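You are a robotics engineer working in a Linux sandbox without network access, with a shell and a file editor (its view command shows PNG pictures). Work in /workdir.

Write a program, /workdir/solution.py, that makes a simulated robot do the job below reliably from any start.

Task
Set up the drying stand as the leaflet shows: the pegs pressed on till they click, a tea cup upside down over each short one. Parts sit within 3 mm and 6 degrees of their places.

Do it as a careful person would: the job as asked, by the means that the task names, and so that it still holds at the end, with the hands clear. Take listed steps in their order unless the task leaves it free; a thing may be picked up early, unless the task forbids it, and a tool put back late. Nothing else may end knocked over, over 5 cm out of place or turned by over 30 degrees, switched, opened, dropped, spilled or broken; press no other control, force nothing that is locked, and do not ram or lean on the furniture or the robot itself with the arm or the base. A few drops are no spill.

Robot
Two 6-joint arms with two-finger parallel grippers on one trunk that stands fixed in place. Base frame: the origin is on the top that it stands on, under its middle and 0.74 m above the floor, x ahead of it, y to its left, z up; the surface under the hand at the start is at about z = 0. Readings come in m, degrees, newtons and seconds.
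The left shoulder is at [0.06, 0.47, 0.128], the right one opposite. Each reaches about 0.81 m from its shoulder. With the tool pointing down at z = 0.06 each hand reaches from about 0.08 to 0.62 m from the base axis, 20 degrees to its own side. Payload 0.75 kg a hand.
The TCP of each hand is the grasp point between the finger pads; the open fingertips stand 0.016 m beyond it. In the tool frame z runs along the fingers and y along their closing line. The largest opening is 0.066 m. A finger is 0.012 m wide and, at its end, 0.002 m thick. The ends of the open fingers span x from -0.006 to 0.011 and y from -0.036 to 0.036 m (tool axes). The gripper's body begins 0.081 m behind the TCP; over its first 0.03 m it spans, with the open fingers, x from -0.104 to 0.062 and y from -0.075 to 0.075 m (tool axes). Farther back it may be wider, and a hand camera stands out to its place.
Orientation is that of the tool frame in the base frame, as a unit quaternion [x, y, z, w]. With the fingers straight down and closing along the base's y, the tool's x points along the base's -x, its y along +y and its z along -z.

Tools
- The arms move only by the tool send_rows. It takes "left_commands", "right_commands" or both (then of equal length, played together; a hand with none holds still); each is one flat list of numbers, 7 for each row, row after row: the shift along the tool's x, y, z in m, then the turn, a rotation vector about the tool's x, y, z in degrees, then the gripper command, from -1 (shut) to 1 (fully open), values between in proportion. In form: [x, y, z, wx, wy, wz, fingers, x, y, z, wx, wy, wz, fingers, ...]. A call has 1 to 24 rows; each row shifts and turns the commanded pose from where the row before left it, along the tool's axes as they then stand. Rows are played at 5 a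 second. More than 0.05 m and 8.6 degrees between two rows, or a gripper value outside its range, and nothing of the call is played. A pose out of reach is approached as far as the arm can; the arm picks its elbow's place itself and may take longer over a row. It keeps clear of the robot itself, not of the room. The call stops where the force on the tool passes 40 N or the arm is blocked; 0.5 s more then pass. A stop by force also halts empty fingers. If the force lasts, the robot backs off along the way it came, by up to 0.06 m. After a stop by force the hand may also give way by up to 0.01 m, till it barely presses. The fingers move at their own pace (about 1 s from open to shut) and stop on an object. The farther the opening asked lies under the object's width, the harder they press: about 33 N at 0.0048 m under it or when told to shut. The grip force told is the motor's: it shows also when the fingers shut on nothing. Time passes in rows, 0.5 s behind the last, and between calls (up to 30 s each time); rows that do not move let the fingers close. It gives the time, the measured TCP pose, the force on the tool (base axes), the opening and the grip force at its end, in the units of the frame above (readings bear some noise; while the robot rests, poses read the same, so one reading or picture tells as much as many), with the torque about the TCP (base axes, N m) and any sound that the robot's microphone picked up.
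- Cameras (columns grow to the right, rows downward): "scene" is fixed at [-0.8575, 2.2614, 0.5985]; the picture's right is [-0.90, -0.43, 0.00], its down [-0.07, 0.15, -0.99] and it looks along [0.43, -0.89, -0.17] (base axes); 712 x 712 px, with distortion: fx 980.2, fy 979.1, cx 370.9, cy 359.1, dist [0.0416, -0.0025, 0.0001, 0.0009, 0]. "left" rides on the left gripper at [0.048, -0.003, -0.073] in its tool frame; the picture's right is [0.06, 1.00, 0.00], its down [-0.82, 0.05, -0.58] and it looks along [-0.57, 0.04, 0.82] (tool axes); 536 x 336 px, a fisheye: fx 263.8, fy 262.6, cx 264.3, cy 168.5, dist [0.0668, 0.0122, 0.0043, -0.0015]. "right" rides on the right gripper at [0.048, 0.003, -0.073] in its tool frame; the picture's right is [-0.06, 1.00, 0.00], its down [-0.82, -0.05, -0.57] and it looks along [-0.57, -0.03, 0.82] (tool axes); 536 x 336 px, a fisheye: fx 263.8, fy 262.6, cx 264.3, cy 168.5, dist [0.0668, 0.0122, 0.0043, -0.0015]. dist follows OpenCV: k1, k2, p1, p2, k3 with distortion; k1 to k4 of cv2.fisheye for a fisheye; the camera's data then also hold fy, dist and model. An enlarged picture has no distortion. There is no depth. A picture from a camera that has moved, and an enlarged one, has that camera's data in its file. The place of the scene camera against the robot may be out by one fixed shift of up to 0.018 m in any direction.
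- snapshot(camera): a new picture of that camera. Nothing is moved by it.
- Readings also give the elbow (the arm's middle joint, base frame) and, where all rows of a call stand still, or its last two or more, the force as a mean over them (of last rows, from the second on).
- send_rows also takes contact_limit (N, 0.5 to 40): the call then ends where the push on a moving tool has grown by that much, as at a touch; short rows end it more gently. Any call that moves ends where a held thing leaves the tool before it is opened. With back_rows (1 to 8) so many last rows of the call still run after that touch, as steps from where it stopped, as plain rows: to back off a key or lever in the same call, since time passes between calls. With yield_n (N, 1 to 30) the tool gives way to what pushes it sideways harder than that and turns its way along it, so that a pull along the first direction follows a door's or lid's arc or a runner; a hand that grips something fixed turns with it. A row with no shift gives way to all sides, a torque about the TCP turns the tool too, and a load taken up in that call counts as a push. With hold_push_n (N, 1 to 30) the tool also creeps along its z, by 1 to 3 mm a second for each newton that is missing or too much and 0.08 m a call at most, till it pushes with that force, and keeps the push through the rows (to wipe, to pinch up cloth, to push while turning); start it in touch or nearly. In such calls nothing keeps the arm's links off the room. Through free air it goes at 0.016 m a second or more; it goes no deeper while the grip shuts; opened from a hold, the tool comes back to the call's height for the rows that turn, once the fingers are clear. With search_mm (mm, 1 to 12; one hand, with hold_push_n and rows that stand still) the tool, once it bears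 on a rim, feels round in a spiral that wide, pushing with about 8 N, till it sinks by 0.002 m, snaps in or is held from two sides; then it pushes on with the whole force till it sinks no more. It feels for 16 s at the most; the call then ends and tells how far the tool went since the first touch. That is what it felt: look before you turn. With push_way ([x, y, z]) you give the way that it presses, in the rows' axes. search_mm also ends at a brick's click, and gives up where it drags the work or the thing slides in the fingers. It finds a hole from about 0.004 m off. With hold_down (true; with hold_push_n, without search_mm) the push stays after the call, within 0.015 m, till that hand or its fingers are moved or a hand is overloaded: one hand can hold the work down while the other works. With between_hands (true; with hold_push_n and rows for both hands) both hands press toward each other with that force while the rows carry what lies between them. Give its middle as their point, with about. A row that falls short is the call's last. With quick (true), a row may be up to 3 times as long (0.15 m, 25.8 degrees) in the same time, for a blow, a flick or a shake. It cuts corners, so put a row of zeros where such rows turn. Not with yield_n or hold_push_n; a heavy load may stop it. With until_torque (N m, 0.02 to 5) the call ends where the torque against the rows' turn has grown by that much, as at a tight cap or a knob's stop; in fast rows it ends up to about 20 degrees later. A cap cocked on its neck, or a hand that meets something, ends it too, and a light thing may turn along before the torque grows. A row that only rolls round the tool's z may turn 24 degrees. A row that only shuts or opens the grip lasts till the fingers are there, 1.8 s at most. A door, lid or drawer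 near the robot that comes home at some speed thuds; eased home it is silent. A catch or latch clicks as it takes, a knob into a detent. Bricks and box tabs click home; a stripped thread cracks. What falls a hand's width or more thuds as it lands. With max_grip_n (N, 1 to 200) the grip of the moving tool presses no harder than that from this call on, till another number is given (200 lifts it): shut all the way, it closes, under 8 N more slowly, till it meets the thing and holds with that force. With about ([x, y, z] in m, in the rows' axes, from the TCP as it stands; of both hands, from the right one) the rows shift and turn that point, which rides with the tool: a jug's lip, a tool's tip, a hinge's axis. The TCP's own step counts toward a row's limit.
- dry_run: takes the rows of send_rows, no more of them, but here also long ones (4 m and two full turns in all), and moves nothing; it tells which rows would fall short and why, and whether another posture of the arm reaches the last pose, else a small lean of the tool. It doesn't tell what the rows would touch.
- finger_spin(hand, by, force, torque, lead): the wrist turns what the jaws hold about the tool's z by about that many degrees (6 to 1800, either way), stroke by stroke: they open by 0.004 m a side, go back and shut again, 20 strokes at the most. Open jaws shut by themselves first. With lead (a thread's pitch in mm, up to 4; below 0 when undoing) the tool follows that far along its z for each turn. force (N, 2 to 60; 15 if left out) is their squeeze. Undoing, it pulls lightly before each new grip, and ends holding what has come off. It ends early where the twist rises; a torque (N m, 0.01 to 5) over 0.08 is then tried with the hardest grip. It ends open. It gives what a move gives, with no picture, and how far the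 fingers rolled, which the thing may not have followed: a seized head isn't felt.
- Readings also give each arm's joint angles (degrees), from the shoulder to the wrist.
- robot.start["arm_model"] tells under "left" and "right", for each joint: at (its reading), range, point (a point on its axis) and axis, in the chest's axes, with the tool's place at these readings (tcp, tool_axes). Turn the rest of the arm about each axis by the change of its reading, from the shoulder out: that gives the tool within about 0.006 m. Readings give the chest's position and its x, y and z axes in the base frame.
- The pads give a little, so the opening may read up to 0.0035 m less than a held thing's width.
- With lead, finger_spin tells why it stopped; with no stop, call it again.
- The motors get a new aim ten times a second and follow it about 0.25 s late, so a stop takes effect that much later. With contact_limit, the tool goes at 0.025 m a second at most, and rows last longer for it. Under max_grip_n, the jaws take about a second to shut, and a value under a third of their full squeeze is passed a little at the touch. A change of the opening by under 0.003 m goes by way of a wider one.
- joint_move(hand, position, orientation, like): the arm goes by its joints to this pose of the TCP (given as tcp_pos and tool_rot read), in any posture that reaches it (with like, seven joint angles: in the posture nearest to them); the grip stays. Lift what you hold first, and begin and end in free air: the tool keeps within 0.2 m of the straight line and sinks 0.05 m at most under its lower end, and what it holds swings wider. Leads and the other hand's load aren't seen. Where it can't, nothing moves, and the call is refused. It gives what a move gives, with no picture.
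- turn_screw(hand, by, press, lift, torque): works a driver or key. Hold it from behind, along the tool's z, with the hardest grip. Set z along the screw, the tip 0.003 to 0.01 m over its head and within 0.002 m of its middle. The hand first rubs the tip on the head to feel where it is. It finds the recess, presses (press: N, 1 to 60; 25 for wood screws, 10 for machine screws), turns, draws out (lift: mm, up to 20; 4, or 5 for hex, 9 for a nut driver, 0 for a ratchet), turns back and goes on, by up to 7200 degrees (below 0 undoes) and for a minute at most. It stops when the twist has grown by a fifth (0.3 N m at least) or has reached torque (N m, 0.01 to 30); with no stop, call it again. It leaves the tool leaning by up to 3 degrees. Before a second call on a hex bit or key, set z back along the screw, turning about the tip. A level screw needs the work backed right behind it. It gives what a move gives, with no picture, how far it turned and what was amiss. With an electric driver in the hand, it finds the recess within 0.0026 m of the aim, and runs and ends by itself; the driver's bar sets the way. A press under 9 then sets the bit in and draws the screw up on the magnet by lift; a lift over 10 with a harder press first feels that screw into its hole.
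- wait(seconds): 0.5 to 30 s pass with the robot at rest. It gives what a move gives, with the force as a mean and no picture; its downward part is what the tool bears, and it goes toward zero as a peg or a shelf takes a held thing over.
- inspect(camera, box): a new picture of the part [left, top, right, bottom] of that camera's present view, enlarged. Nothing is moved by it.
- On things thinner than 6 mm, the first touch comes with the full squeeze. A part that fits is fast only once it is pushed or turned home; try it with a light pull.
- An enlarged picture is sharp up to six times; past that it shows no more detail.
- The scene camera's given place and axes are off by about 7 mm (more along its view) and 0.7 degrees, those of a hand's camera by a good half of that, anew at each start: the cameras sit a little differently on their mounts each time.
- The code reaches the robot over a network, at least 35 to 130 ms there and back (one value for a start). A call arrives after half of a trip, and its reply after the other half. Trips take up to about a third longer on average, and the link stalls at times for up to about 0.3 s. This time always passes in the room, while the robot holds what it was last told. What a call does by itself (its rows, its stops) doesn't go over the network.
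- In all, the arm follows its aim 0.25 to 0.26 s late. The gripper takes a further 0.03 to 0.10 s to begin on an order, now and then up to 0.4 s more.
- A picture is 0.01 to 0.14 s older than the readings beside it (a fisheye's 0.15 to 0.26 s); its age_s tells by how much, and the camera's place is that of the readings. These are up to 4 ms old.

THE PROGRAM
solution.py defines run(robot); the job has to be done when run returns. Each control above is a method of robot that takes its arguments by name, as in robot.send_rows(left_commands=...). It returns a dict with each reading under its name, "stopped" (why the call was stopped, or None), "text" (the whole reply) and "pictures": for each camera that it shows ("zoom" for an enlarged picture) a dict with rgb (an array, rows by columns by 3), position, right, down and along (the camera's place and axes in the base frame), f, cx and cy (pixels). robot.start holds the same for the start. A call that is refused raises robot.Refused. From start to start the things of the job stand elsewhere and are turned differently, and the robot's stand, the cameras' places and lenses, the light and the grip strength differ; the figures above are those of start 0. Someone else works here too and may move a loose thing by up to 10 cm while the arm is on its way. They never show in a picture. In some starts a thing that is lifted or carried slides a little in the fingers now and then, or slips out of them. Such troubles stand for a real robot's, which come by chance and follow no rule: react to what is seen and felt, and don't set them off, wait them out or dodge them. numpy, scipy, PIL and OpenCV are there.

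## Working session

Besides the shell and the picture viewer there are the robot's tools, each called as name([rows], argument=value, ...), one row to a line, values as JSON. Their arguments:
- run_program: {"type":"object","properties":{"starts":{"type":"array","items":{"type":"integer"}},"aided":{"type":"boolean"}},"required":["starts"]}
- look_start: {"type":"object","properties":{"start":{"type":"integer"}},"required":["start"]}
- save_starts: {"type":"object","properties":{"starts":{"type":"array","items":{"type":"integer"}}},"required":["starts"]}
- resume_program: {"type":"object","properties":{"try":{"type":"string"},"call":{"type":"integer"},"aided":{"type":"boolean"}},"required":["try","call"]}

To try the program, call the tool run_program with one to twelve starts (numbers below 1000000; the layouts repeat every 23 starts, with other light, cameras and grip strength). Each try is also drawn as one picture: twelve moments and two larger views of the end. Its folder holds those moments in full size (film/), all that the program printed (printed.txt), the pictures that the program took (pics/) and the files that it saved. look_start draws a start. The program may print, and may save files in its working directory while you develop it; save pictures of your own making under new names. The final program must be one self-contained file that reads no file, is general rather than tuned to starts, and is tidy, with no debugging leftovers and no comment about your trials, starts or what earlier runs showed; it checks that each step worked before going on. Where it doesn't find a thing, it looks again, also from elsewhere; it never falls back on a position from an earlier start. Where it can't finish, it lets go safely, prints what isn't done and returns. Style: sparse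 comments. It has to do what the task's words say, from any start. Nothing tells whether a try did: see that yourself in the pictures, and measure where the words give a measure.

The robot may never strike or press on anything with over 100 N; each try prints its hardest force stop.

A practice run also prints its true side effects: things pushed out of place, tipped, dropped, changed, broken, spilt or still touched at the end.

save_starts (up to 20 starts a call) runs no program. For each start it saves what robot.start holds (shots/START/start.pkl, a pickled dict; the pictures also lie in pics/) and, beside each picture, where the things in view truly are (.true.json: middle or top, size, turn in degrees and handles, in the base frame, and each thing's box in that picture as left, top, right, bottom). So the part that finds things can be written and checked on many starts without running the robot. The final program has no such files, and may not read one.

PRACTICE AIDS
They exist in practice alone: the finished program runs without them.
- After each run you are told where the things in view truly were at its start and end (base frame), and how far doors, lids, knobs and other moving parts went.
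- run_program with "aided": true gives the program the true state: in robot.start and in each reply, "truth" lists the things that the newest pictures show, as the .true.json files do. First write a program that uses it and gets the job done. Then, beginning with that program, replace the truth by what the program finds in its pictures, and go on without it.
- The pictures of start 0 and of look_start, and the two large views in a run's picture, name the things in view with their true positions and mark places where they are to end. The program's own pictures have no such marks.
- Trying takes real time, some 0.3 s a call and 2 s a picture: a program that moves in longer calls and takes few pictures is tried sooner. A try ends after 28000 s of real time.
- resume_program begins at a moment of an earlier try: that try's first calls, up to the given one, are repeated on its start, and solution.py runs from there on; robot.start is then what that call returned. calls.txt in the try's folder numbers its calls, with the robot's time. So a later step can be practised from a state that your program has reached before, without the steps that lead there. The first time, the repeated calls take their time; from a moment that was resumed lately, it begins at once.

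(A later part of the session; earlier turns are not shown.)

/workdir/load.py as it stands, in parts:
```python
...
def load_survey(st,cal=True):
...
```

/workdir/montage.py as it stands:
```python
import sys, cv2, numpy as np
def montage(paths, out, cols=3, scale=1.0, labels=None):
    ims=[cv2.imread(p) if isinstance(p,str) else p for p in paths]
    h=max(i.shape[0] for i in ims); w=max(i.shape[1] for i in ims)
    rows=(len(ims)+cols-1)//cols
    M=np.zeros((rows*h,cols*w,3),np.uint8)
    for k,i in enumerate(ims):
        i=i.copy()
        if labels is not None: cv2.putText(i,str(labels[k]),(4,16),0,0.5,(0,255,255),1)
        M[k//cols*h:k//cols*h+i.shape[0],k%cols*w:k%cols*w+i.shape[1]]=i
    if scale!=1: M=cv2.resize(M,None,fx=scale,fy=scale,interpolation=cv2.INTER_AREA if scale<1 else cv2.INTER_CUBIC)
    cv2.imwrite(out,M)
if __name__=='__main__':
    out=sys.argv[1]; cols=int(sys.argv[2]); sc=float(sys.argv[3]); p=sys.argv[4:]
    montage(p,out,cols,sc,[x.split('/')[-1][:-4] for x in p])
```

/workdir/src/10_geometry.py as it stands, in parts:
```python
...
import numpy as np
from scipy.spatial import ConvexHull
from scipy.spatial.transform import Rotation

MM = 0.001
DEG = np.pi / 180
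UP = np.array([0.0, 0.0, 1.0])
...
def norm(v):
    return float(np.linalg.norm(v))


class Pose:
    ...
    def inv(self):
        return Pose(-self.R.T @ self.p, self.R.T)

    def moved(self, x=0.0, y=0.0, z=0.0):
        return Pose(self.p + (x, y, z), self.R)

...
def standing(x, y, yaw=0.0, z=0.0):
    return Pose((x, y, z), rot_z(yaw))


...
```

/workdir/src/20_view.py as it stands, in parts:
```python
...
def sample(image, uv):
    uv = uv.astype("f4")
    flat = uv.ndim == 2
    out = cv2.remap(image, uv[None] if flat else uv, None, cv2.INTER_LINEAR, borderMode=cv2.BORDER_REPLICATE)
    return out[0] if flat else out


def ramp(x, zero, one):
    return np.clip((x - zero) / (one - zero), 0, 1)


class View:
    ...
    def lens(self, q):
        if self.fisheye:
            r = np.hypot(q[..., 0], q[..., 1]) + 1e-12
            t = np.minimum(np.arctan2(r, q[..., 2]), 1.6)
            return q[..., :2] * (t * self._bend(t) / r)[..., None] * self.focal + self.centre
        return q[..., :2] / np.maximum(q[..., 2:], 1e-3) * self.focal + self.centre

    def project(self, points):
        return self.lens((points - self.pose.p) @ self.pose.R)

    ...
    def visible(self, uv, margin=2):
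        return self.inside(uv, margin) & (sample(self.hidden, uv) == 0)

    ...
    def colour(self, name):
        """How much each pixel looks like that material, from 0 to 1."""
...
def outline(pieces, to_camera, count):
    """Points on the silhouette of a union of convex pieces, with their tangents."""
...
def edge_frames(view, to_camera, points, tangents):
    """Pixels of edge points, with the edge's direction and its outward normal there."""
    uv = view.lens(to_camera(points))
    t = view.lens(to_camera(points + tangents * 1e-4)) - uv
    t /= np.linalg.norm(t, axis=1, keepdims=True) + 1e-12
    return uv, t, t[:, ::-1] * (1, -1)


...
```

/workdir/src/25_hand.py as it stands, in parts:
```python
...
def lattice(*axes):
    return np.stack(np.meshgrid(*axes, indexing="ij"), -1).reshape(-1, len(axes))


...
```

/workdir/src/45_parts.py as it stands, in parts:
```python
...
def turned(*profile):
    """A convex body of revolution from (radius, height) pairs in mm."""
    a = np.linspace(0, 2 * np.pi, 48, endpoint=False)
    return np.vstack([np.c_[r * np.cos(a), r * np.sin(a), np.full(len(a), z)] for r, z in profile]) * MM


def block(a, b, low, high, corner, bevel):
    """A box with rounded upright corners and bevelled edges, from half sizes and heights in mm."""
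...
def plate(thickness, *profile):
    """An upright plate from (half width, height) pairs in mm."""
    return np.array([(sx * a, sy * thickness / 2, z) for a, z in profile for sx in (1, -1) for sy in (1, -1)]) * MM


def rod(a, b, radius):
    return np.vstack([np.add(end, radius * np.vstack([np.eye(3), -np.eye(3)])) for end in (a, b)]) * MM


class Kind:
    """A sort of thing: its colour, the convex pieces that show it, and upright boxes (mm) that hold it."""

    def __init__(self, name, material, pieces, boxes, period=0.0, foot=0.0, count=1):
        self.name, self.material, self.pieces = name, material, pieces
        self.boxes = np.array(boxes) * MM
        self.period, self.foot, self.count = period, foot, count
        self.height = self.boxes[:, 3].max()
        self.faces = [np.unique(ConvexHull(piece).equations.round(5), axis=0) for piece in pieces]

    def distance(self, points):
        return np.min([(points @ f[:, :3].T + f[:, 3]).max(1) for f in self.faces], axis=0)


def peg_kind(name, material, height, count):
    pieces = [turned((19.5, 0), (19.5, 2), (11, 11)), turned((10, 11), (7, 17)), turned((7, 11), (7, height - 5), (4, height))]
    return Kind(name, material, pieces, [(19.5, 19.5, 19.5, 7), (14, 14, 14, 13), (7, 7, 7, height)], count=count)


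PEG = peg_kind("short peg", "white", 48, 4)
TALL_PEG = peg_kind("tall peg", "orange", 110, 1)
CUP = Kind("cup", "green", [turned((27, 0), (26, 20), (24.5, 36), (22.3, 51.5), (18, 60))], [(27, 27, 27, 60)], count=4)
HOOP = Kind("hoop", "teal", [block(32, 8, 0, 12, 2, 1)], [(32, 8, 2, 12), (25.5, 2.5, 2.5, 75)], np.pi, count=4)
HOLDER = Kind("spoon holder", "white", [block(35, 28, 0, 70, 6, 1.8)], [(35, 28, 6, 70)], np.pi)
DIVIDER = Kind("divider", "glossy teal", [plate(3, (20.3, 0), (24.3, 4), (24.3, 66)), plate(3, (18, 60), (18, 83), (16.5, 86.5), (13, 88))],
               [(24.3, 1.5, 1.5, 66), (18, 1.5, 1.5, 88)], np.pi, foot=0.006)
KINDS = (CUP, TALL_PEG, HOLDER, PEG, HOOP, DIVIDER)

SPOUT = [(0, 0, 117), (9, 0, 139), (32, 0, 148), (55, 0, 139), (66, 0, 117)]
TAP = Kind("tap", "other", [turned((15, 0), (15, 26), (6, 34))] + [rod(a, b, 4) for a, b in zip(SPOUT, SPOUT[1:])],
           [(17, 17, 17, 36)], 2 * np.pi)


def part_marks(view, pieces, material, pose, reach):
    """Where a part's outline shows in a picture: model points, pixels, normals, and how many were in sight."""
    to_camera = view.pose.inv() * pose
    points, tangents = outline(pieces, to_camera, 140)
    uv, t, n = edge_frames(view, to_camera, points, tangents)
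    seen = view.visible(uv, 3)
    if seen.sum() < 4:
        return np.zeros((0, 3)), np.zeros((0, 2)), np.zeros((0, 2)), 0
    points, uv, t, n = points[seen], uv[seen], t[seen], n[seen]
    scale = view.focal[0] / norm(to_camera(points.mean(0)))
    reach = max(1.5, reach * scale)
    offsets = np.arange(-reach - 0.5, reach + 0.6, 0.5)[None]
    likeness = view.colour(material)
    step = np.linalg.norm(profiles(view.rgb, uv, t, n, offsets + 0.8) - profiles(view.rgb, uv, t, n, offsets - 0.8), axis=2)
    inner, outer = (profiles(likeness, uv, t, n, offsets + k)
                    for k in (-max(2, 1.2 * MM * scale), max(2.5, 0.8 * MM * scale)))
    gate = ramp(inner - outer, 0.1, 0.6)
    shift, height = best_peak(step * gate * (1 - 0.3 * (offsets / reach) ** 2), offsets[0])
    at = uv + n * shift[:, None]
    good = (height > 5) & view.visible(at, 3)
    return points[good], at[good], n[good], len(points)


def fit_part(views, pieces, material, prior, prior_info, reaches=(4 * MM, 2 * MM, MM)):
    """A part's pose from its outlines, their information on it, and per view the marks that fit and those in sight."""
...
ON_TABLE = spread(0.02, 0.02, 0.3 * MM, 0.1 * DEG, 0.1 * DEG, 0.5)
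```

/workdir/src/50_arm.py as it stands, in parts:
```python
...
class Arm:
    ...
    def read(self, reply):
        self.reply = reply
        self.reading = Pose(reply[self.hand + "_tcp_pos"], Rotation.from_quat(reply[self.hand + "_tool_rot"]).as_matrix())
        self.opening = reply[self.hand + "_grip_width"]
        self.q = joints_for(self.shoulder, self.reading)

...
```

```bash
cd /workdir; cat > src/47_finding.py <<'E'
# ------------------------------------------------------------- finding things

CELL = 0.004
TABLE = np.array([(-0.04, -0.72), (0.68, 0.6)])
CELLS = lattice(*(np.arange(a, b, CELL) for a, b in TABLE.T))
CELLS_SHAPE = tuple(len(np.unique(c)) for c in CELLS.T)


def likeness_map(views, material, z):
    """For each cell of the table, the share of the pictures that show that material at height z; and their number."""
    points = np.c_[CELLS, np.full(len(CELLS), z)].astype("f4")
    total, weight = np.zeros((2, *CELLS_SHAPE), "f4")
    for view in views:
        ray = (points - view.pose.p.astype("f4")).reshape(*CELLS_SHAPE, 3)
        uv = view.lens(ray @ view.pose.R.astype("f4"))
        w = view.visible(uv) * ramp(np.hypot(ray[..., 0], ray[..., 1]), 0.55, 0.3)
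        total += sample(view.colour(material), uv) * w
        weight += w
    return total / (weight + 0.1), weight


def views_of(views, point, most=7):
    sees = [v for v in views if norm(v.pose.p - point) < 0.55 and v.visible(v.project(point[None]), 5)[0]]
    return sorted(sees, key=lambda v: norm(v.pose.p - point))[:most]


def match(views, kind, rest, place, span=0.015):
    """The pose near place whose outlines best part the thing's colour from the rest, and that contrast."""
    period = kind.period if rest.tilt < 0.1 else 2 * np.pi
    steps = np.arange(-span, span + 1e-6, 0.003)
    shifts = lattice(steps, steps, [0])
    maps = [(cv2.dilate(v.colour(kind.material), np.ones((3, 3))), v.colour(kind.material)) for v in views]
    best = (0.0, standing(*place) * rest)
    for yaw in np.arange(0, period or 1e-6, 12 * DEG):
        pose = standing(*place, yaw) * rest
        total, count = np.zeros((2, len(shifts)))
        for view, (grown, plain) in zip(views, maps):
            to_camera = view.pose.inv() * pose
            points, tangents = outline(kind.pieces, to_camera, 40)
            n = edge_frames(view, to_camera, points, tangents)[2] * view.focal[0] * 0.003 / norm(to_camera.p)
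            uv = view.project(pose(points) + shifts[:, None])
            seen = view.visible(uv + n)
            total += ((sample(grown, uv - 0.6 * n) - sample(plain, uv + 1.2 * n)) * seen).sum(1)
            count += seen.sum(1)
        score = total / (count + 15)
        if score.max() > best[0]:
            best = (score.max(), pose.moved(*shifts[score.argmax()]))
    return best


def find(views, kind, rest, allowed, count):
    """Up to count things of a kind that lie on the table as rest says, among the allowed cells: (quality, pose)."""
    corners = rest(np.vstack(kind.pieces))
    z = rest(kind.core)[2]
    likely = likeness_map(views, kind.material, z)[0] ** 2 * allowed.reshape(CELLS_SHAPE)
    size = np.clip(np.ptp(corners[:, :2], axis=0).max() / 6 / CELL, 1.5, 3)
    found, open_cells = [], allowed.copy()
    for _ in range(count + 7):
        peaks = cv2.GaussianBlur(likely, (0, 0), size).ravel() * open_cells
        if len(found) == count or peaks.max() < 0.04:
            break
        place = CELLS[peaks.argmax()]
        near = views_of(views, np.r_[place, z])
        contrast, pose = match(near, kind, rest, place)
        if contrast > 0.2 and norm(pose.p[:2] - rest.p[:2] - place) > 0.013:
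            contrast, pose = match(near, kind, rest, pose.p[:2] - rest.p[:2])
        pose, _, tally = fit_part(near, kind.pieces, kind.material, pose, ON_TABLE)
        quality = (contrast + tally[:, 0].sum() / (tally[:, 1].sum() + 40)) / 2
        open_cells &= np.linalg.norm(CELLS - place, axis=1) > 0.015
        print("  ", kind.name, place, round(contrast, 2), round(quality, 2), len(near)) if VERBOSE else None
        if quality > 0.5 and all(norm(pose.p - other.p) > 0.015 for _, other in found):
            found.append((quality, pose))
            likely[(clearance(boxes_of(kind, pose), np.c_[CELLS, 0 * CELLS[:, 0]]) < 0.012).reshape(CELLS_SHAPE)] = 0
    return found


VERBOSE = False
E
cat > src/46_boxes.py <<'E'
# ------------------------------------------------------------------ obstacles
# An obstacle is an upright box with round corners: x, y, yaw, half length, half width, corner, top, slope of the top.

def boxes_of(kind, pose):
    if pose.tilt < 10 * DEG:
        return np.array([(*pose.p[:2], pose.yaw, a, b, corner, pose.p[2] + top, 0) for a, b, corner, top in kind.boxes])
    points = pose(kind.points)
    return box_round(points[:, :2], points[:, 2].max())


def box_round(points, top, corner=0.0):
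    centre, size, angle = cv2.minAreaRect(points.astype("f4"))
    half = np.divide(size, 2)
    return np.array([(*centre, angle * DEG, *half, min(corner, *half), top, 0)])


def clearance(boxes, points):
    """Each point's distance from the nearest box."""
    x, y, yaw, a, b, corner, top, slope = np.asarray(boxes, "f4").T[:, :, None]
    px, py, pz = np.asarray(points, "f4").T
    c, s = np.cos(yaw), np.sin(yaw)
    along = (px - x) * c + (py - y) * s
    u, v = np.abs(along) - a + corner, np.abs((py - y) * c - (px - x) * s) - b + corner
    side = np.hypot(np.maximum(u, 0), np.maximum(v, 0)) + np.minimum(np.maximum(u, v), 0) - corner
    over = (pz - top - slope * along) / np.hypot(1, slope)
    return np.where((side > 0) & (over > 0) & (slope == 0), np.hypot(side, over), np.maximum(side, over)).min(0)


E
python - <<'E'
s=open('src/45_parts.py').read()
a=s.index('class Kind'); b=s.index('def part_marks')
s=s[:a]+'''class Kind:
    """A sort of thing: its colour, the convex pieces that show it, and upright boxes (mm) that hold it."""

    def __init__(self, name, material, pieces, boxes, core, period=0.0, foot=0.0, count=1):
        self.name, self.material, self.pieces = name, material, pieces
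        self.boxes = np.array(boxes) * MM
        self.core = UP * core * MM
        self.period, self.foot, self.count = period, foot, count
        self.height = self.boxes[:, 3].max()
        ring = np.array([(np.cos(t), np.sin(t)) for t in np.arange(12) * 30 * DEG]).round(6)
        lows = [0, *self.boxes[:-1, 3]]
        self.points = np.array([(*(np.sign(d) * (a - corner, b - corner) + d * corner), z)
                                for (a, b, corner, top), low in zip(self.boxes, lows)
                                for z in np.linspace(low, top, 2 + int((top - low) / 0.025)) for d in ring])


def peg_kind(name, material, height, core, count):
    pieces = [turned((19.5, 0), (19.5, 2), (11, 11)), turned((10, 11), (7, 17)), turned((7, 11), (7, height - 5), (4, height))]
    return Kind(name, material, pieces, [(19.5, 19.5, 19.5, 5), (15, 15, 15, 13), (7, 7, 7, height)], core, count=count)


PEG = peg_kind("short peg", "white", 48, 6, 4)
TALL_PEG = peg_kind("tall peg", "orange", 110, 6, 1)
CUP = Kind("cup", "green", [turned((27, 0), (26, 20), (24.5, 36), (22.3, 51.5), (18, 60))],
           [(27, 27, 27, 36), (24.5, 24.5, 24.5, 60)], 30, count=4)
HOOP = Kind("hoop", "teal", [block(32, 8, 0, 12, 2, 1)], [(32, 8, 2, 12), (25.5, 2.5, 2.5, 75)], 7, np.pi, count=4)
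HOLDER = Kind("spoon holder", "white", [block(35, 28, 0, 70, 6, 1.8)], [(35, 28, 6, 70)], 35, np.pi)
DIVIDER = Kind("divider", "glossy teal",
               [plate(3, (20.3, 0), (24.3, 4), (24.3, 66)), plate(3, (18, 60), (18, 83), (16.5, 86.5), (13, 88))],
               [(24.3, 1.5, 1.5, 66), (18, 1.5, 1.5, 88)], 45, np.pi, foot=0.006)
KINDS = (CUP, TALL_PEG, PEG, HOLDER, HOOP, DIVIDER)

SPOUT = [(0, 0, 117), (9, 0, 139), (32, 0, 148), (55, 0, 139), (66, 0, 117)]
TAP = Kind("tap", "other", [turned((15, 26), (6, 34))] + [rod(a, b, 4) for a, b in zip(SPOUT, SPOUT[1:])],
           [(17, 17, 17, 36)], 30, 2 * np.pi)


'''+s[b:]
open('src/45_parts.py','w').write(s)
s=open('src/10_geometry.py').read().replace("from scipy.spatial import ConvexHull\n","")
open('src/10_geometry.py','w').write(s)
E
cat > t21.py <<'E'
exec(open('load.py').read())
cv2.setNumThreads(1)
VERBOSE=len(sys.argv)==2
for st in map(int,sys.argv[1:]):
    arms,K,views,gains,slab,L=load_survey(st); t=time.process_time(); found=[]; o=''
    p=CELLS; P=np.c_[p,0*p[:,0]]; s=slab.inv()(P)
    ok=(p[:,1]<0.4)&(p[:,1]>-0.68)&(p[:,0]<0.64)&(p[:,0]>0.02)&((np.abs(s[:,0])>0.09)|(np.abs(s[:,1])>0.16))&(np.hypot(*p.T)>0.07)&~((p[:,0]>0.5)&(np.abs(p[:,1]-slab.p[1])<0.19))
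    for kind in KINDS:
        F=find(views,kind,Pose((0,0,kind.foot)),ok,kind.count)
        for q,pose in F: found.append((kind.name,pose.p,pose.R)); ok&=clearance(boxes_of(kind,pose),P)>0.005
        o+=' %s %d %.2f'%(kind.name[:5],len(F),min([f[0] for f in F]+[9]))
    print(st,'%.0fs'%(time.process_time()-t),o,flush=True); pickle.dump(found,open(f'tmp/found{st}.pkl','wb'))
E
export OMP_NUM_THREADS=1 OPENBLAS_NUM_THREADS=1; python t21.py $(seq 0 2 22) > tmp/o1 2>&1 & python t21.py $(seq 1 2 22) > tmp/o2 2>&1; wait; sort -n tmp/o1 tmp/o2
```

```text
0 11s  cup 4 0.85 tall  1 0.92 short 2 0.91 spoon 1 0.79 hoop 4 0.84 divid 1 0.79
1 14s  cup 4 0.85 tall  1 0.87 short 4 0.92 spoon 0 9.00 hoop 4 0.77 divid 1 0.81
2 10s  cup 4 0.85 tall  1 0.92 short 2 0.90 spoon 1 0.77 hoop 4 0.72 divid 1 0.81
3 11s  cup 4 0.85 tall  1 0.93 short 4 0.92 spoon 1 0.66 hoop 4 0.79 divid 1 0.81
4 10s  cup 4 0.83 tall  1 0.90 short 2 0.88 spoon 1 0.83 hoop 4 0.77 divid 1 0.80
5 9s  cup 4 0.83 tall  1 0.88 short 3 0.90 spoon 1 0.85 hoop 4 0.76 divid 1 0.83
6 9s  cup 4 0.86 tall  1 0.90 short 3 0.90 spoon 1 0.87 hoop 4 0.81 divid 1 0.78
7 13s  cup 4 0.85 tall  1 0.91 short 3 0.93 spoon 1 0.79 hoop 4 0.71 divid 1 0.79
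8 12s  cup 4 0.81 tall  1 0.87 short 4 0.91 spoon 1 0.71 hoop 4 0.79 divid 1 0.80
9 11s  cup 4 0.81 tall  1 0.93 short 3 0.88 spoon 1 0.90 hoop 4 0.81 divid 1 0.85
10 9s  cup 4 0.85 tall  1 0.93 short 4 0.87 spoon 0 9.00 hoop 4 0.76 divid 1 0.80
11 11s  cup 4 0.81 tall  1 0.90 short 2 0.91 spoon 1 0.85 hoop 4 0.81 divid 1 0.80
12 9s  cup 4 0.86 tall  1 0.93 short 4 0.81 spoon 1 0.67 hoop 4 0.74 divid 1 0.80
13 12s  cup 4 0.73 tall  1 0.90 short 2 0.92 spoon 0 9.00 hoop 4 0.75 divid 1 0.79
14 8s  cup 4 0.86 tall  1 0.91 short 4 0.91 spoon 1 0.70 hoop 4 0.76 divid 1 0.81
15 7s  cup 4 0.85 tall  1 0.94 short 3 0.85 spoon 1 0.67 hoop 4 0.74 divid 1 0.75
16 7s  cup 4 0.86 tall  1 0.90 short 3 0.92 spoon 1 0.89 hoop 4 0.79 divid 1 0.86
17 7s  cup 4 0.82 tall  1 0.94 short 4 0.90 spoon 1 0.61 hoop 4 0.76 divid 1 0.84
18 5s  cup 4 0.80 tall  1 0.93 short 4 0.86 spoon 1 0.63 hoop 4 0.79 divid 1 0.80
19 8s  cup 4 0.79 tall  1 0.94 short 4 0.85 spoon 1 0.68 hoop 4 0.71 divid 1 0.74
20 8s  cup 4 0.84 tall  1 0.85 short 4 0.91 spoon 1 0.84 hoop 4 0.81 divid 1 0.83
21 8s  cup 4 0.84 tall  1 0.90 short 4 0.91 spoon 1 0.78 hoop 4 0.76 divid 1 0.79
22 7s  cup 4 0.85 tall  1 0.91 short 4 0.91 spoon 1 0.64 hoop 4 0.84 divid 1 0.79
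```

```bash
cd /workdir; ls; wc -l src/*.py dev/*.py; cat build.py
```

```text
build.py
dev
load.py
montage.py
pics
plot.py
runs
shots
solution.py
src
start0
t1.py
t10.py
t11.py
t12.py
t13.py
t14.py
t15.py
t16.py
t17.py
t18.py
t19.py
t2.py
t20.py
t21.py
t22.py
t23.py
t3.py
t4.py
t5.py
t6.py
t7.py
t8.py
t9.py
tmp
  123 src/10_geometry.py
  198 src/20_view.py
   37 src/25_hand.py
  115 src/30_slab.py
  117 src/40_calibration.py
  107 src/45_parts.py
   28 src/46_boxes.py
   77 src/47_finding.py
  121 src/50_arm.py
   43 dev/base.py
   41 dev/cam.py
   21 dev/e1.py
   26 dev/e2.py
   35 dev/e3.py
   31 dev/e4.py
   26 dev/kin.py
   24 dev/log.py
   77 dev/slab0.py
 1247 total
import glob,sys
parts=[open(f).read() for f in sorted(glob.glob('/workdir/src/*.py'))]
parts+=[open(f).read() for f in sys.argv[1:]]
open('/workdir/solution.py','w').write(''.join(parts).rstrip()+'\n')
```

```bash
cd /workdir; cat src/00*.py 2>/dev/null; cat src/10_geometry.py src/20_view.py src/25_hand.py
```

```text
import cv2
import numpy as np
from scipy.spatial.transform import Rotation

MM = 0.001
DEG = np.pi / 180
UP = np.array([0.0, 0.0, 1.0])
HANDS = ("left", "right")


def rot(vector):
    return cv2.Rodrigues(np.asarray(vector, float))[0]


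def rotvec(matrix):
    return Rotation.from_matrix(matrix).as_rotvec()


def rot_x(a):
    c, s = np.cos(a), np.sin(a)
    return np.array([[1, 0, 0], [0, c, -s], [0, s, c]])


def rot_y(a):
    c, s = np.cos(a), np.sin(a)
    return np.array([[c, 0, s], [0, 1, 0], [-s, 0, c]])


def rot_z(a):
    c, s = np.cos(a), np.sin(a)
    return np.array([[c, -s, 0], [s, c, 0], [0, 0, 1]])


def wrap(angle, period=2 * np.pi):
    return (angle + period / 2) % period - period / 2


def norm(v):
    return float(np.linalg.norm(v))


class Pose:
    def __init__(self, p=(0, 0, 0), R=None):
        self.p = np.array(p, float)
        self.R = np.eye(3) if R is None else R

    def __mul__(self, other):
        return Pose(self.p + self.R @ other.p, self.R @ other.R)

    def __call__(self, points):
        return np.asarray(points) @ self.R.T + self.p

    def inv(self):
        return Pose(-self.R.T @ self.p, self.R.T)

    def moved(self, x=0.0, y=0.0, z=0.0):
        return Pose(self.p + (x, y, z), self.R)

    def plus(self, d):
        return Pose(self.p + d[:3], rot(d[3:]) @ self.R)

    def minus(self, other):
        return np.r_[self.p - other.p, rotvec(self.R @ other.R.T)]

    @property
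    def yaw(self):
        return np.arctan2(self.R[1, 0], self.R[0, 0])

    @property
    def tilt(self):
        return np.arccos(np.clip(self.R[2, 2], -1, 1))


def standing(x, y, yaw=0.0, z=0.0):
    return Pose((x, y, z), rot_z(yaw))


def tool_axes(heading, lean=0.0, roll=0.0):
    """Fingers down, the camera looking toward heading, the tips leaning that way."""
    return rot_z(heading) @ rot_y(-lean) @ rot_x(roll) @ np.diag([-1.0, 1.0, -1.0])


# ---------------------------------------------------------------- kinematics

UPPER_ARM = np.array([0.05955, 0.0, 0.3])
FOREARM = 0.3
WRIST_TO_TCP = 0.1997
LINK_TO_TOOL = np.array([[0, 0, 1.0], [0, 1, 0], [-1, 0, 0]])
FULL_REACH = norm(UPPER_ARM) + FOREARM


def chain(shoulder, q):
    """The tool's pose, and a point on and the direction of each joint's axis."""
    waist = rot_z(q[0])
    upper = waist @ rot_y(q[1])
    fore = upper @ rot_y(q[2])
    elbow = shoulder + upper @ UPPER_ARM
    wrist = elbow + fore[:, 0] * FOREARM
    hand = fore @ rot_x(q[3]) @ rot_y(q[4])
    tool = Pose(wrist + hand[:, 0] * WRIST_TO_TCP, hand @ rot_x(q[5]) @ LINK_TO_TOOL)
    points = np.array([shoulder, shoulder, elbow, wrist, wrist, wrist])
    axes = np.array([UP, upper[:, 1], upper[:, 1], fore[:, 0], hand[:, 1], hand[:, 0]])
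    return tool, points, axes


def stretch(shoulder, tool):
    return norm(tool.p - tool.R[:, 2] * WRIST_TO_TCP - shoulder)


def joints_for(shoulder, tool):
    link = tool.R @ LINK_TO_TOOL.T
    w = tool.p - link[:, 0] * WRIST_TO_TCP - shoulder
    a, r = norm(UPPER_ARM), np.hypot(w[0], w[1])
    d = min(norm(w), FULL_REACH - 1e-5)
    rise = np.arctan2(w[2], r) + np.arccos(np.clip((a * a + d * d - FOREARM**2) / (2 * a * d), -1, 1))
    q0 = np.arctan2(w[1], w[0])
    q1 = np.arctan2(UPPER_ARM[2], UPPER_ARM[0]) - rise
    q2 = -np.arctan2(w[2] - a * np.sin(rise), r - a * np.cos(rise)) - q1
    m = (rot_z(q0) @ rot_y(q1 + q2)).T @ link
    return np.array([q0, q1, q2, np.arctan2(m[1, 0], -m[2, 0]),
                     np.arccos(np.clip(m[0, 0], -1, 1)), np.arctan2(m[0, 1], m[0, 2])])


# ------------------------------------------------------------------ pictures

WOOD = np.array([130.0, 110.0, 80.0])


def white_balance(pictures):
    """Channel gains that give the table top its usual colour."""
    f = np.vstack([p["rgb"][::2, ::2].reshape(-1, 3) for p in pictures]).astype("f4")
    r, g, b = f.T
    wood = f[(r > 1.3 * b) & (r > 45) & (g < r) & (g > 1.1 * b) & (r < 1.5 * g)]
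    if len(wood) < 200:
        return np.ones(3)
    return WOOD / (np.median(wood / wood[:, 1:2], 0) * np.median(wood[:, 1]))


def camera_reading(picture):
    axes = np.array([picture["right"], picture["down"], picture["along"]], float).T
    return Pose(picture["position"], Rotation.from_matrix(axes).as_matrix())


def sample(image, uv):
    uv = uv.astype("f4")
    flat = uv.ndim == 2
    out = cv2.remap(image, uv[None] if flat else uv, None, cv2.INTER_LINEAR, borderMode=cv2.BORDER_REPLICATE)
    return out[0] if flat else out


def ramp(x, zero, one):
    return np.clip((x - zero) / (one - zero), 0, 1)


class View:
    """A white-balanced picture with its lens and the camera's pose."""

    def __init__(self, picture, gain, pose):
        self.rgb = (picture["rgb"] * gain).astype("f4")
        self.size = np.array(self.rgb.shape[1::-1])
        self.focal = np.array([picture["f"], picture.get("fy", picture["f"])])
        self.centre = np.array([picture["cx"], picture["cy"]])
        self.fisheye = picture.get("model") == "fisheye"
        self.k = np.array(picture["dist"], float) if self.fisheye else None
        self.pose = pose
        self.hidden = np.zeros(self.rgb.shape[:2], np.uint8)
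        self._maps = {}

    def _bend(self, t):
        s, k = t * t, self.k
        return 1 + s * (k[0] + s * (k[1] + s * (k[2] + s * k[3])))

    def lens(self, q):
        if self.fisheye:
            r = np.hypot(q[..., 0], q[..., 1]) + 1e-12
            t = np.minimum(np.arctan2(r, q[..., 2]), 1.6)
            return q[..., :2] * (t * self._bend(t) / r)[..., None] * self.focal + self.centre
        return q[..., :2] / np.maximum(q[..., 2:], 1e-3) * self.focal + self.centre

    def project(self, points):
        return self.lens((points - self.pose.p) @ self.pose.R)

    def rays(self, uv):
        m = (np.asarray(uv, float) - self.centre) / self.focal
        t = r = np.linalg.norm(m, axis=-1, keepdims=True) + 1e-12
        if not self.fisheye:
            return np.concatenate([m, np.ones_like(r)], -1) @ self.pose.R.T
        for _ in range(12):
            t = r / self._bend(t)
        return np.concatenate([m / r * np.sin(t), np.cos(t)], -1) @ self.pose.R.T

    def on_level(self, uv, z):
        d = self.rays(uv)
        return self.pose.p + d * ((z - self.pose.p[2]) / np.minimum(d[..., 2:], -1e-6))

    def inside(self, uv, margin=2):
        return ((uv > margin) & (uv < self.size - 1 - margin)).all(-1)

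    def visible(self, uv, margin=2):
        return self.inside(uv, margin) & (sample(self.hidden, uv) == 0)

    def paint(self, pieces, pose, grow=0, onto=None):
        """Mask of convex pieces standing at pose."""
        mask = np.zeros_like(self.hidden)
        to_camera = self.pose.inv() * pose
        for piece in pieces:
            q = to_camera(piece)
            if q[:, 2].max() < 0.01:
                continue
            ring = q[hull_of(q)[0]]
            steps = np.linspace(0, 1, 7 if len(ring) < 24 else 2)[:-1, None]
            line = ring[:, None] + (np.roll(ring, -1, 0) - ring)[:, None] * steps
            uv = np.clip(self.lens(line.reshape(-1, 3)), -20000, 20000)
            cv2.fillPoly(mask, [np.round(uv * 8).astype(np.int32)], 1, shift=3)
        if grow:
            mask = cv2.dilate(mask, np.ones((2 * grow + 1, 2 * grow + 1), np.uint8))
        return mask if onto is None else mask | onto

    def colour(self, name):
        """How much each pixel looks like that material, from 0 to 1."""
        if name not in self._maps:
            f = cv2.GaussianBlur(self.rgb, (0, 0), 0.7) + 3
            red, blue = np.log(f[..., 0] / f[..., 1]), np.log(f[..., 2] / f[..., 1])
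            self._maps[name] = f.mean(2) if name == "gray" else MATERIALS[name](
                cold=blue - red, green=-red - 0.6 * blue - 0.025, blue=blue, light=f[..., 1])
        return self._maps[name]


MATERIALS = {
    "green": lambda cold, green, blue, light: (
        ramp(green, 0.05, 0.13) * ramp(green, 0.5, 0.4) * ramp(blue, -0.03, -0.09) * ramp(light, 25, 38)),
    "teal": lambda cold, green, blue, light: ramp(green, 0.2, 0.45) * ramp(blue, 0.2, 0.1) * ramp(light, 18, 28),
    "glossy teal": lambda cold, green, blue, light: ramp(green, 0.07, 0.22) * ramp(blue, 0.12, 0.04) * ramp(light, 18, 28),
    "orange": lambda cold, green, blue, light: ramp(cold, -0.75, -1.05) * ramp(light, 12, 20),
    "white": lambda cold, green, blue, light: (
        ramp(cold, -0.3, -0.15) * ramp(green, 0.13, 0.07) * ramp(light, 40, 55)
        * np.maximum(ramp(cold, 0.14, 0.08), ramp(light, 100, 125))),
    "stone": lambda cold, green, blue, light: (
        ramp(cold, -0.12, 0.05) * ramp(green, 0.25, 0.15) * ramp(light, 24, 34) * ramp(light, 125, 105)),
    "wood": lambda cold, green, blue, light: (
        ramp(cold, -0.2, -0.32) * ramp(green, 0.13, 0.07) * ramp(cold, -1.0, -0.8) * ramp(light, 25, 35)),
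    "other": lambda **pixels: 1 - MATERIALS["wood"](**pixels),
}


def hull_of(q, toward=None):
    """Indices of the outline of camera-frame points, and all of them on a plane that faces the camera."""
    z = q.mean(0) if toward is None else toward
    z = z / norm(z)
    x = np.array([z[2], 0, -z[0]]) / (np.hypot(z[0], z[2]) + 1e-9)
    y = np.array([z[1] * x[2], z[2] * x[0] - z[0] * x[2], -z[1] * x[0]])
    flat = np.stack([q @ x, q @ y], -1) / np.maximum(q @ z, 1e-3)[:, None]
    return cv2.convexHull(flat.astype("f4"), returnPoints=False)[:, 0], flat


def outline(pieces, to_camera, count):
    """Points on the silhouette of a union of convex pieces, with their tangents."""
    toward = to_camera(np.vstack(pieces).mean(0))
    rings = []
    for piece in pieces:
        index, flat = hull_of(to_camera(piece), toward)
        a = flat[index]
        edge = np.roll(a, -1, 0) - a
        rings.append((piece[index], a, edge, np.linalg.norm(edge, axis=1) + 1e-12))
    whole = np.vstack([ring[1] for ring in rings]).astype("f4")
    step = cv2.arcLength(cv2.convexHull(whole), True) / count
    points, tangents = [], []
    for i, (corner, a, edge, length) in enumerate(rings):
        ends = np.cumsum(length)
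        s = np.arange(step / 2, ends[-1], step)
        k = np.searchsorted(ends, s)
        t = (1 - (ends[k] - s) / length[k])[:, None]
        out = edge[k][:, ::-1] * (1, -1) / length[k, None]
        probe = a[k] + edge[k] * t + out * step * 0.05
        free = np.ones(len(s), bool)
        for j, (_, b, other, _) in enumerate(rings):
            if j != i:
                d = probe[:, None] - b
                free &= (other[:, 0] * d[..., 1] - other[:, 1] * d[..., 0]).min(1) < 0
        along = (np.roll(corner, -1, 0) - corner)[k]
        points.append((corner[k] + along * t)[free])
        tangents.append((along / np.linalg.norm(along, axis=1, keepdims=True))[free])
    return np.vstack(points), np.vstack(tangents)


def edge_frames(view, to_camera, points, tangents):
    """Pixels of edge points, with the edge's direction and its outward normal there."""
    uv = view.lens(to_camera(points))
    t = view.lens(to_camera(points + tangents * 1e-4)) - uv
    t /= np.linalg.norm(t, axis=1, keepdims=True) + 1e-12
    return uv, t, t[:, ::-1] * (1, -1)


def profiles(image, uv, t, n, offsets):
    line = uv[:, None] + n[:, None] * offsets[..., None]
    return sum(sample(image, line + t[:, None] * k) for k in (-1, 0, 1)) / 3


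def best_peak(score, offsets):
    i = np.clip(score.argmax(1), 1, score.shape[1] - 2)
    rows = np.arange(len(score))
    a, b, c = score[rows, i - 1], score[rows, i], score[rows, i + 1]
    fine = np.clip(0.5 * (a - c) / np.minimum(a - 2 * b + c, -1e-6), -1, 1)
    return offsets[i] + fine * (offsets[1] - offsets[0]), np.where((b >= a) & (b >= c), b, 0)


def solve_pose(residuals, pose, prior, prior_info, rounds=4):
    """Robust Gauss-Newton on a pose; residuals come in standard deviations."""
    for _ in range(rounds):
        r = residuals(pose)
        jac = np.array([residuals(pose.plus(d)) - r for d in np.eye(6) * 1e-6]).T / 1e-6
        w = 1 / (1 + (r / 1.5) ** 2)
        info = jac.T @ (jac * w[:, None])
        pose = pose.plus(-np.linalg.solve(info + prior_info, jac.T @ (w * r) + prior_info @ pose.minus(prior)))
    return pose, info, residuals(pose)


def spread(*sigmas):
    return np.diag(1 / np.square(np.array(sigmas, float)))


# ------------------------------------------------------------------ the hand

FULL_OPENING = 0.066
# Cross-sections of a finger: z, x from, x to, y from and y to beyond half the opening, in mm.
FINGER = [(15, -2.5, 9, 0, 2.5), (-42, -19, 21, 4, 34)]
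FINGER_ROOT = [(-41, -19, 21, 4, 42), (-48, -22, 28.5, 4, 42), (-62, -26, 30, 5, 42), (-81, -30, 22, 6, 42)]


def section_corners(sections, opening, side):
    return np.array([(x * MM, side * (opening / 2 + y * MM), z * MM)
                     for z, x0, x1, y0, y1 in sections for x in (x0, x1) for y in (y0, y1)])


def finger_pieces(opening):
    return [section_corners(s, opening, side) for s in (FINGER, FINGER_ROOT) for side in (1, -1)]


def finger_points(opening):
    """Points over both fingers' surfaces, closer together toward the tips."""
    tip, base = np.array(FINGER, float)
    sections = [tip + (base - tip) * t for t in (0, 0.1, 0.2, 0.33, 0.47, 0.62, 0.8)] + FINGER_ROOT
    points = [(x * MM, opening / 2 + y * MM, z * MM) for z, x0, x1, y0, y1 in sections
              for x in (x0, (x0 + x1) / 2, x1) for y in (y0, (y0 + y1) / 2, y1)]
    return np.vstack([points, np.multiply(points, (1, -1, 1))])


def lattice(*axes):
    return np.stack(np.meshgrid(*axes, indexing="ij"), -1).reshape(-1, len(axes))


BODY_POINTS = np.vstack([
    lattice(np.linspace(-0.104, 0.062, 9), np.linspace(-0.075, 0.075, 8), [-0.081]),
    lattice(np.linspace(-0.104, 0.062, 5), [-0.08, -0.03, 0.03, 0.08], [-0.11, -0.14]),
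    lattice([0.04, 0.065], [-0.022, 0, 0.022], [-0.062]),
    lattice([-0.045, 0.045], [-0.04, 0.04], [-0.18, -0.22])])
```

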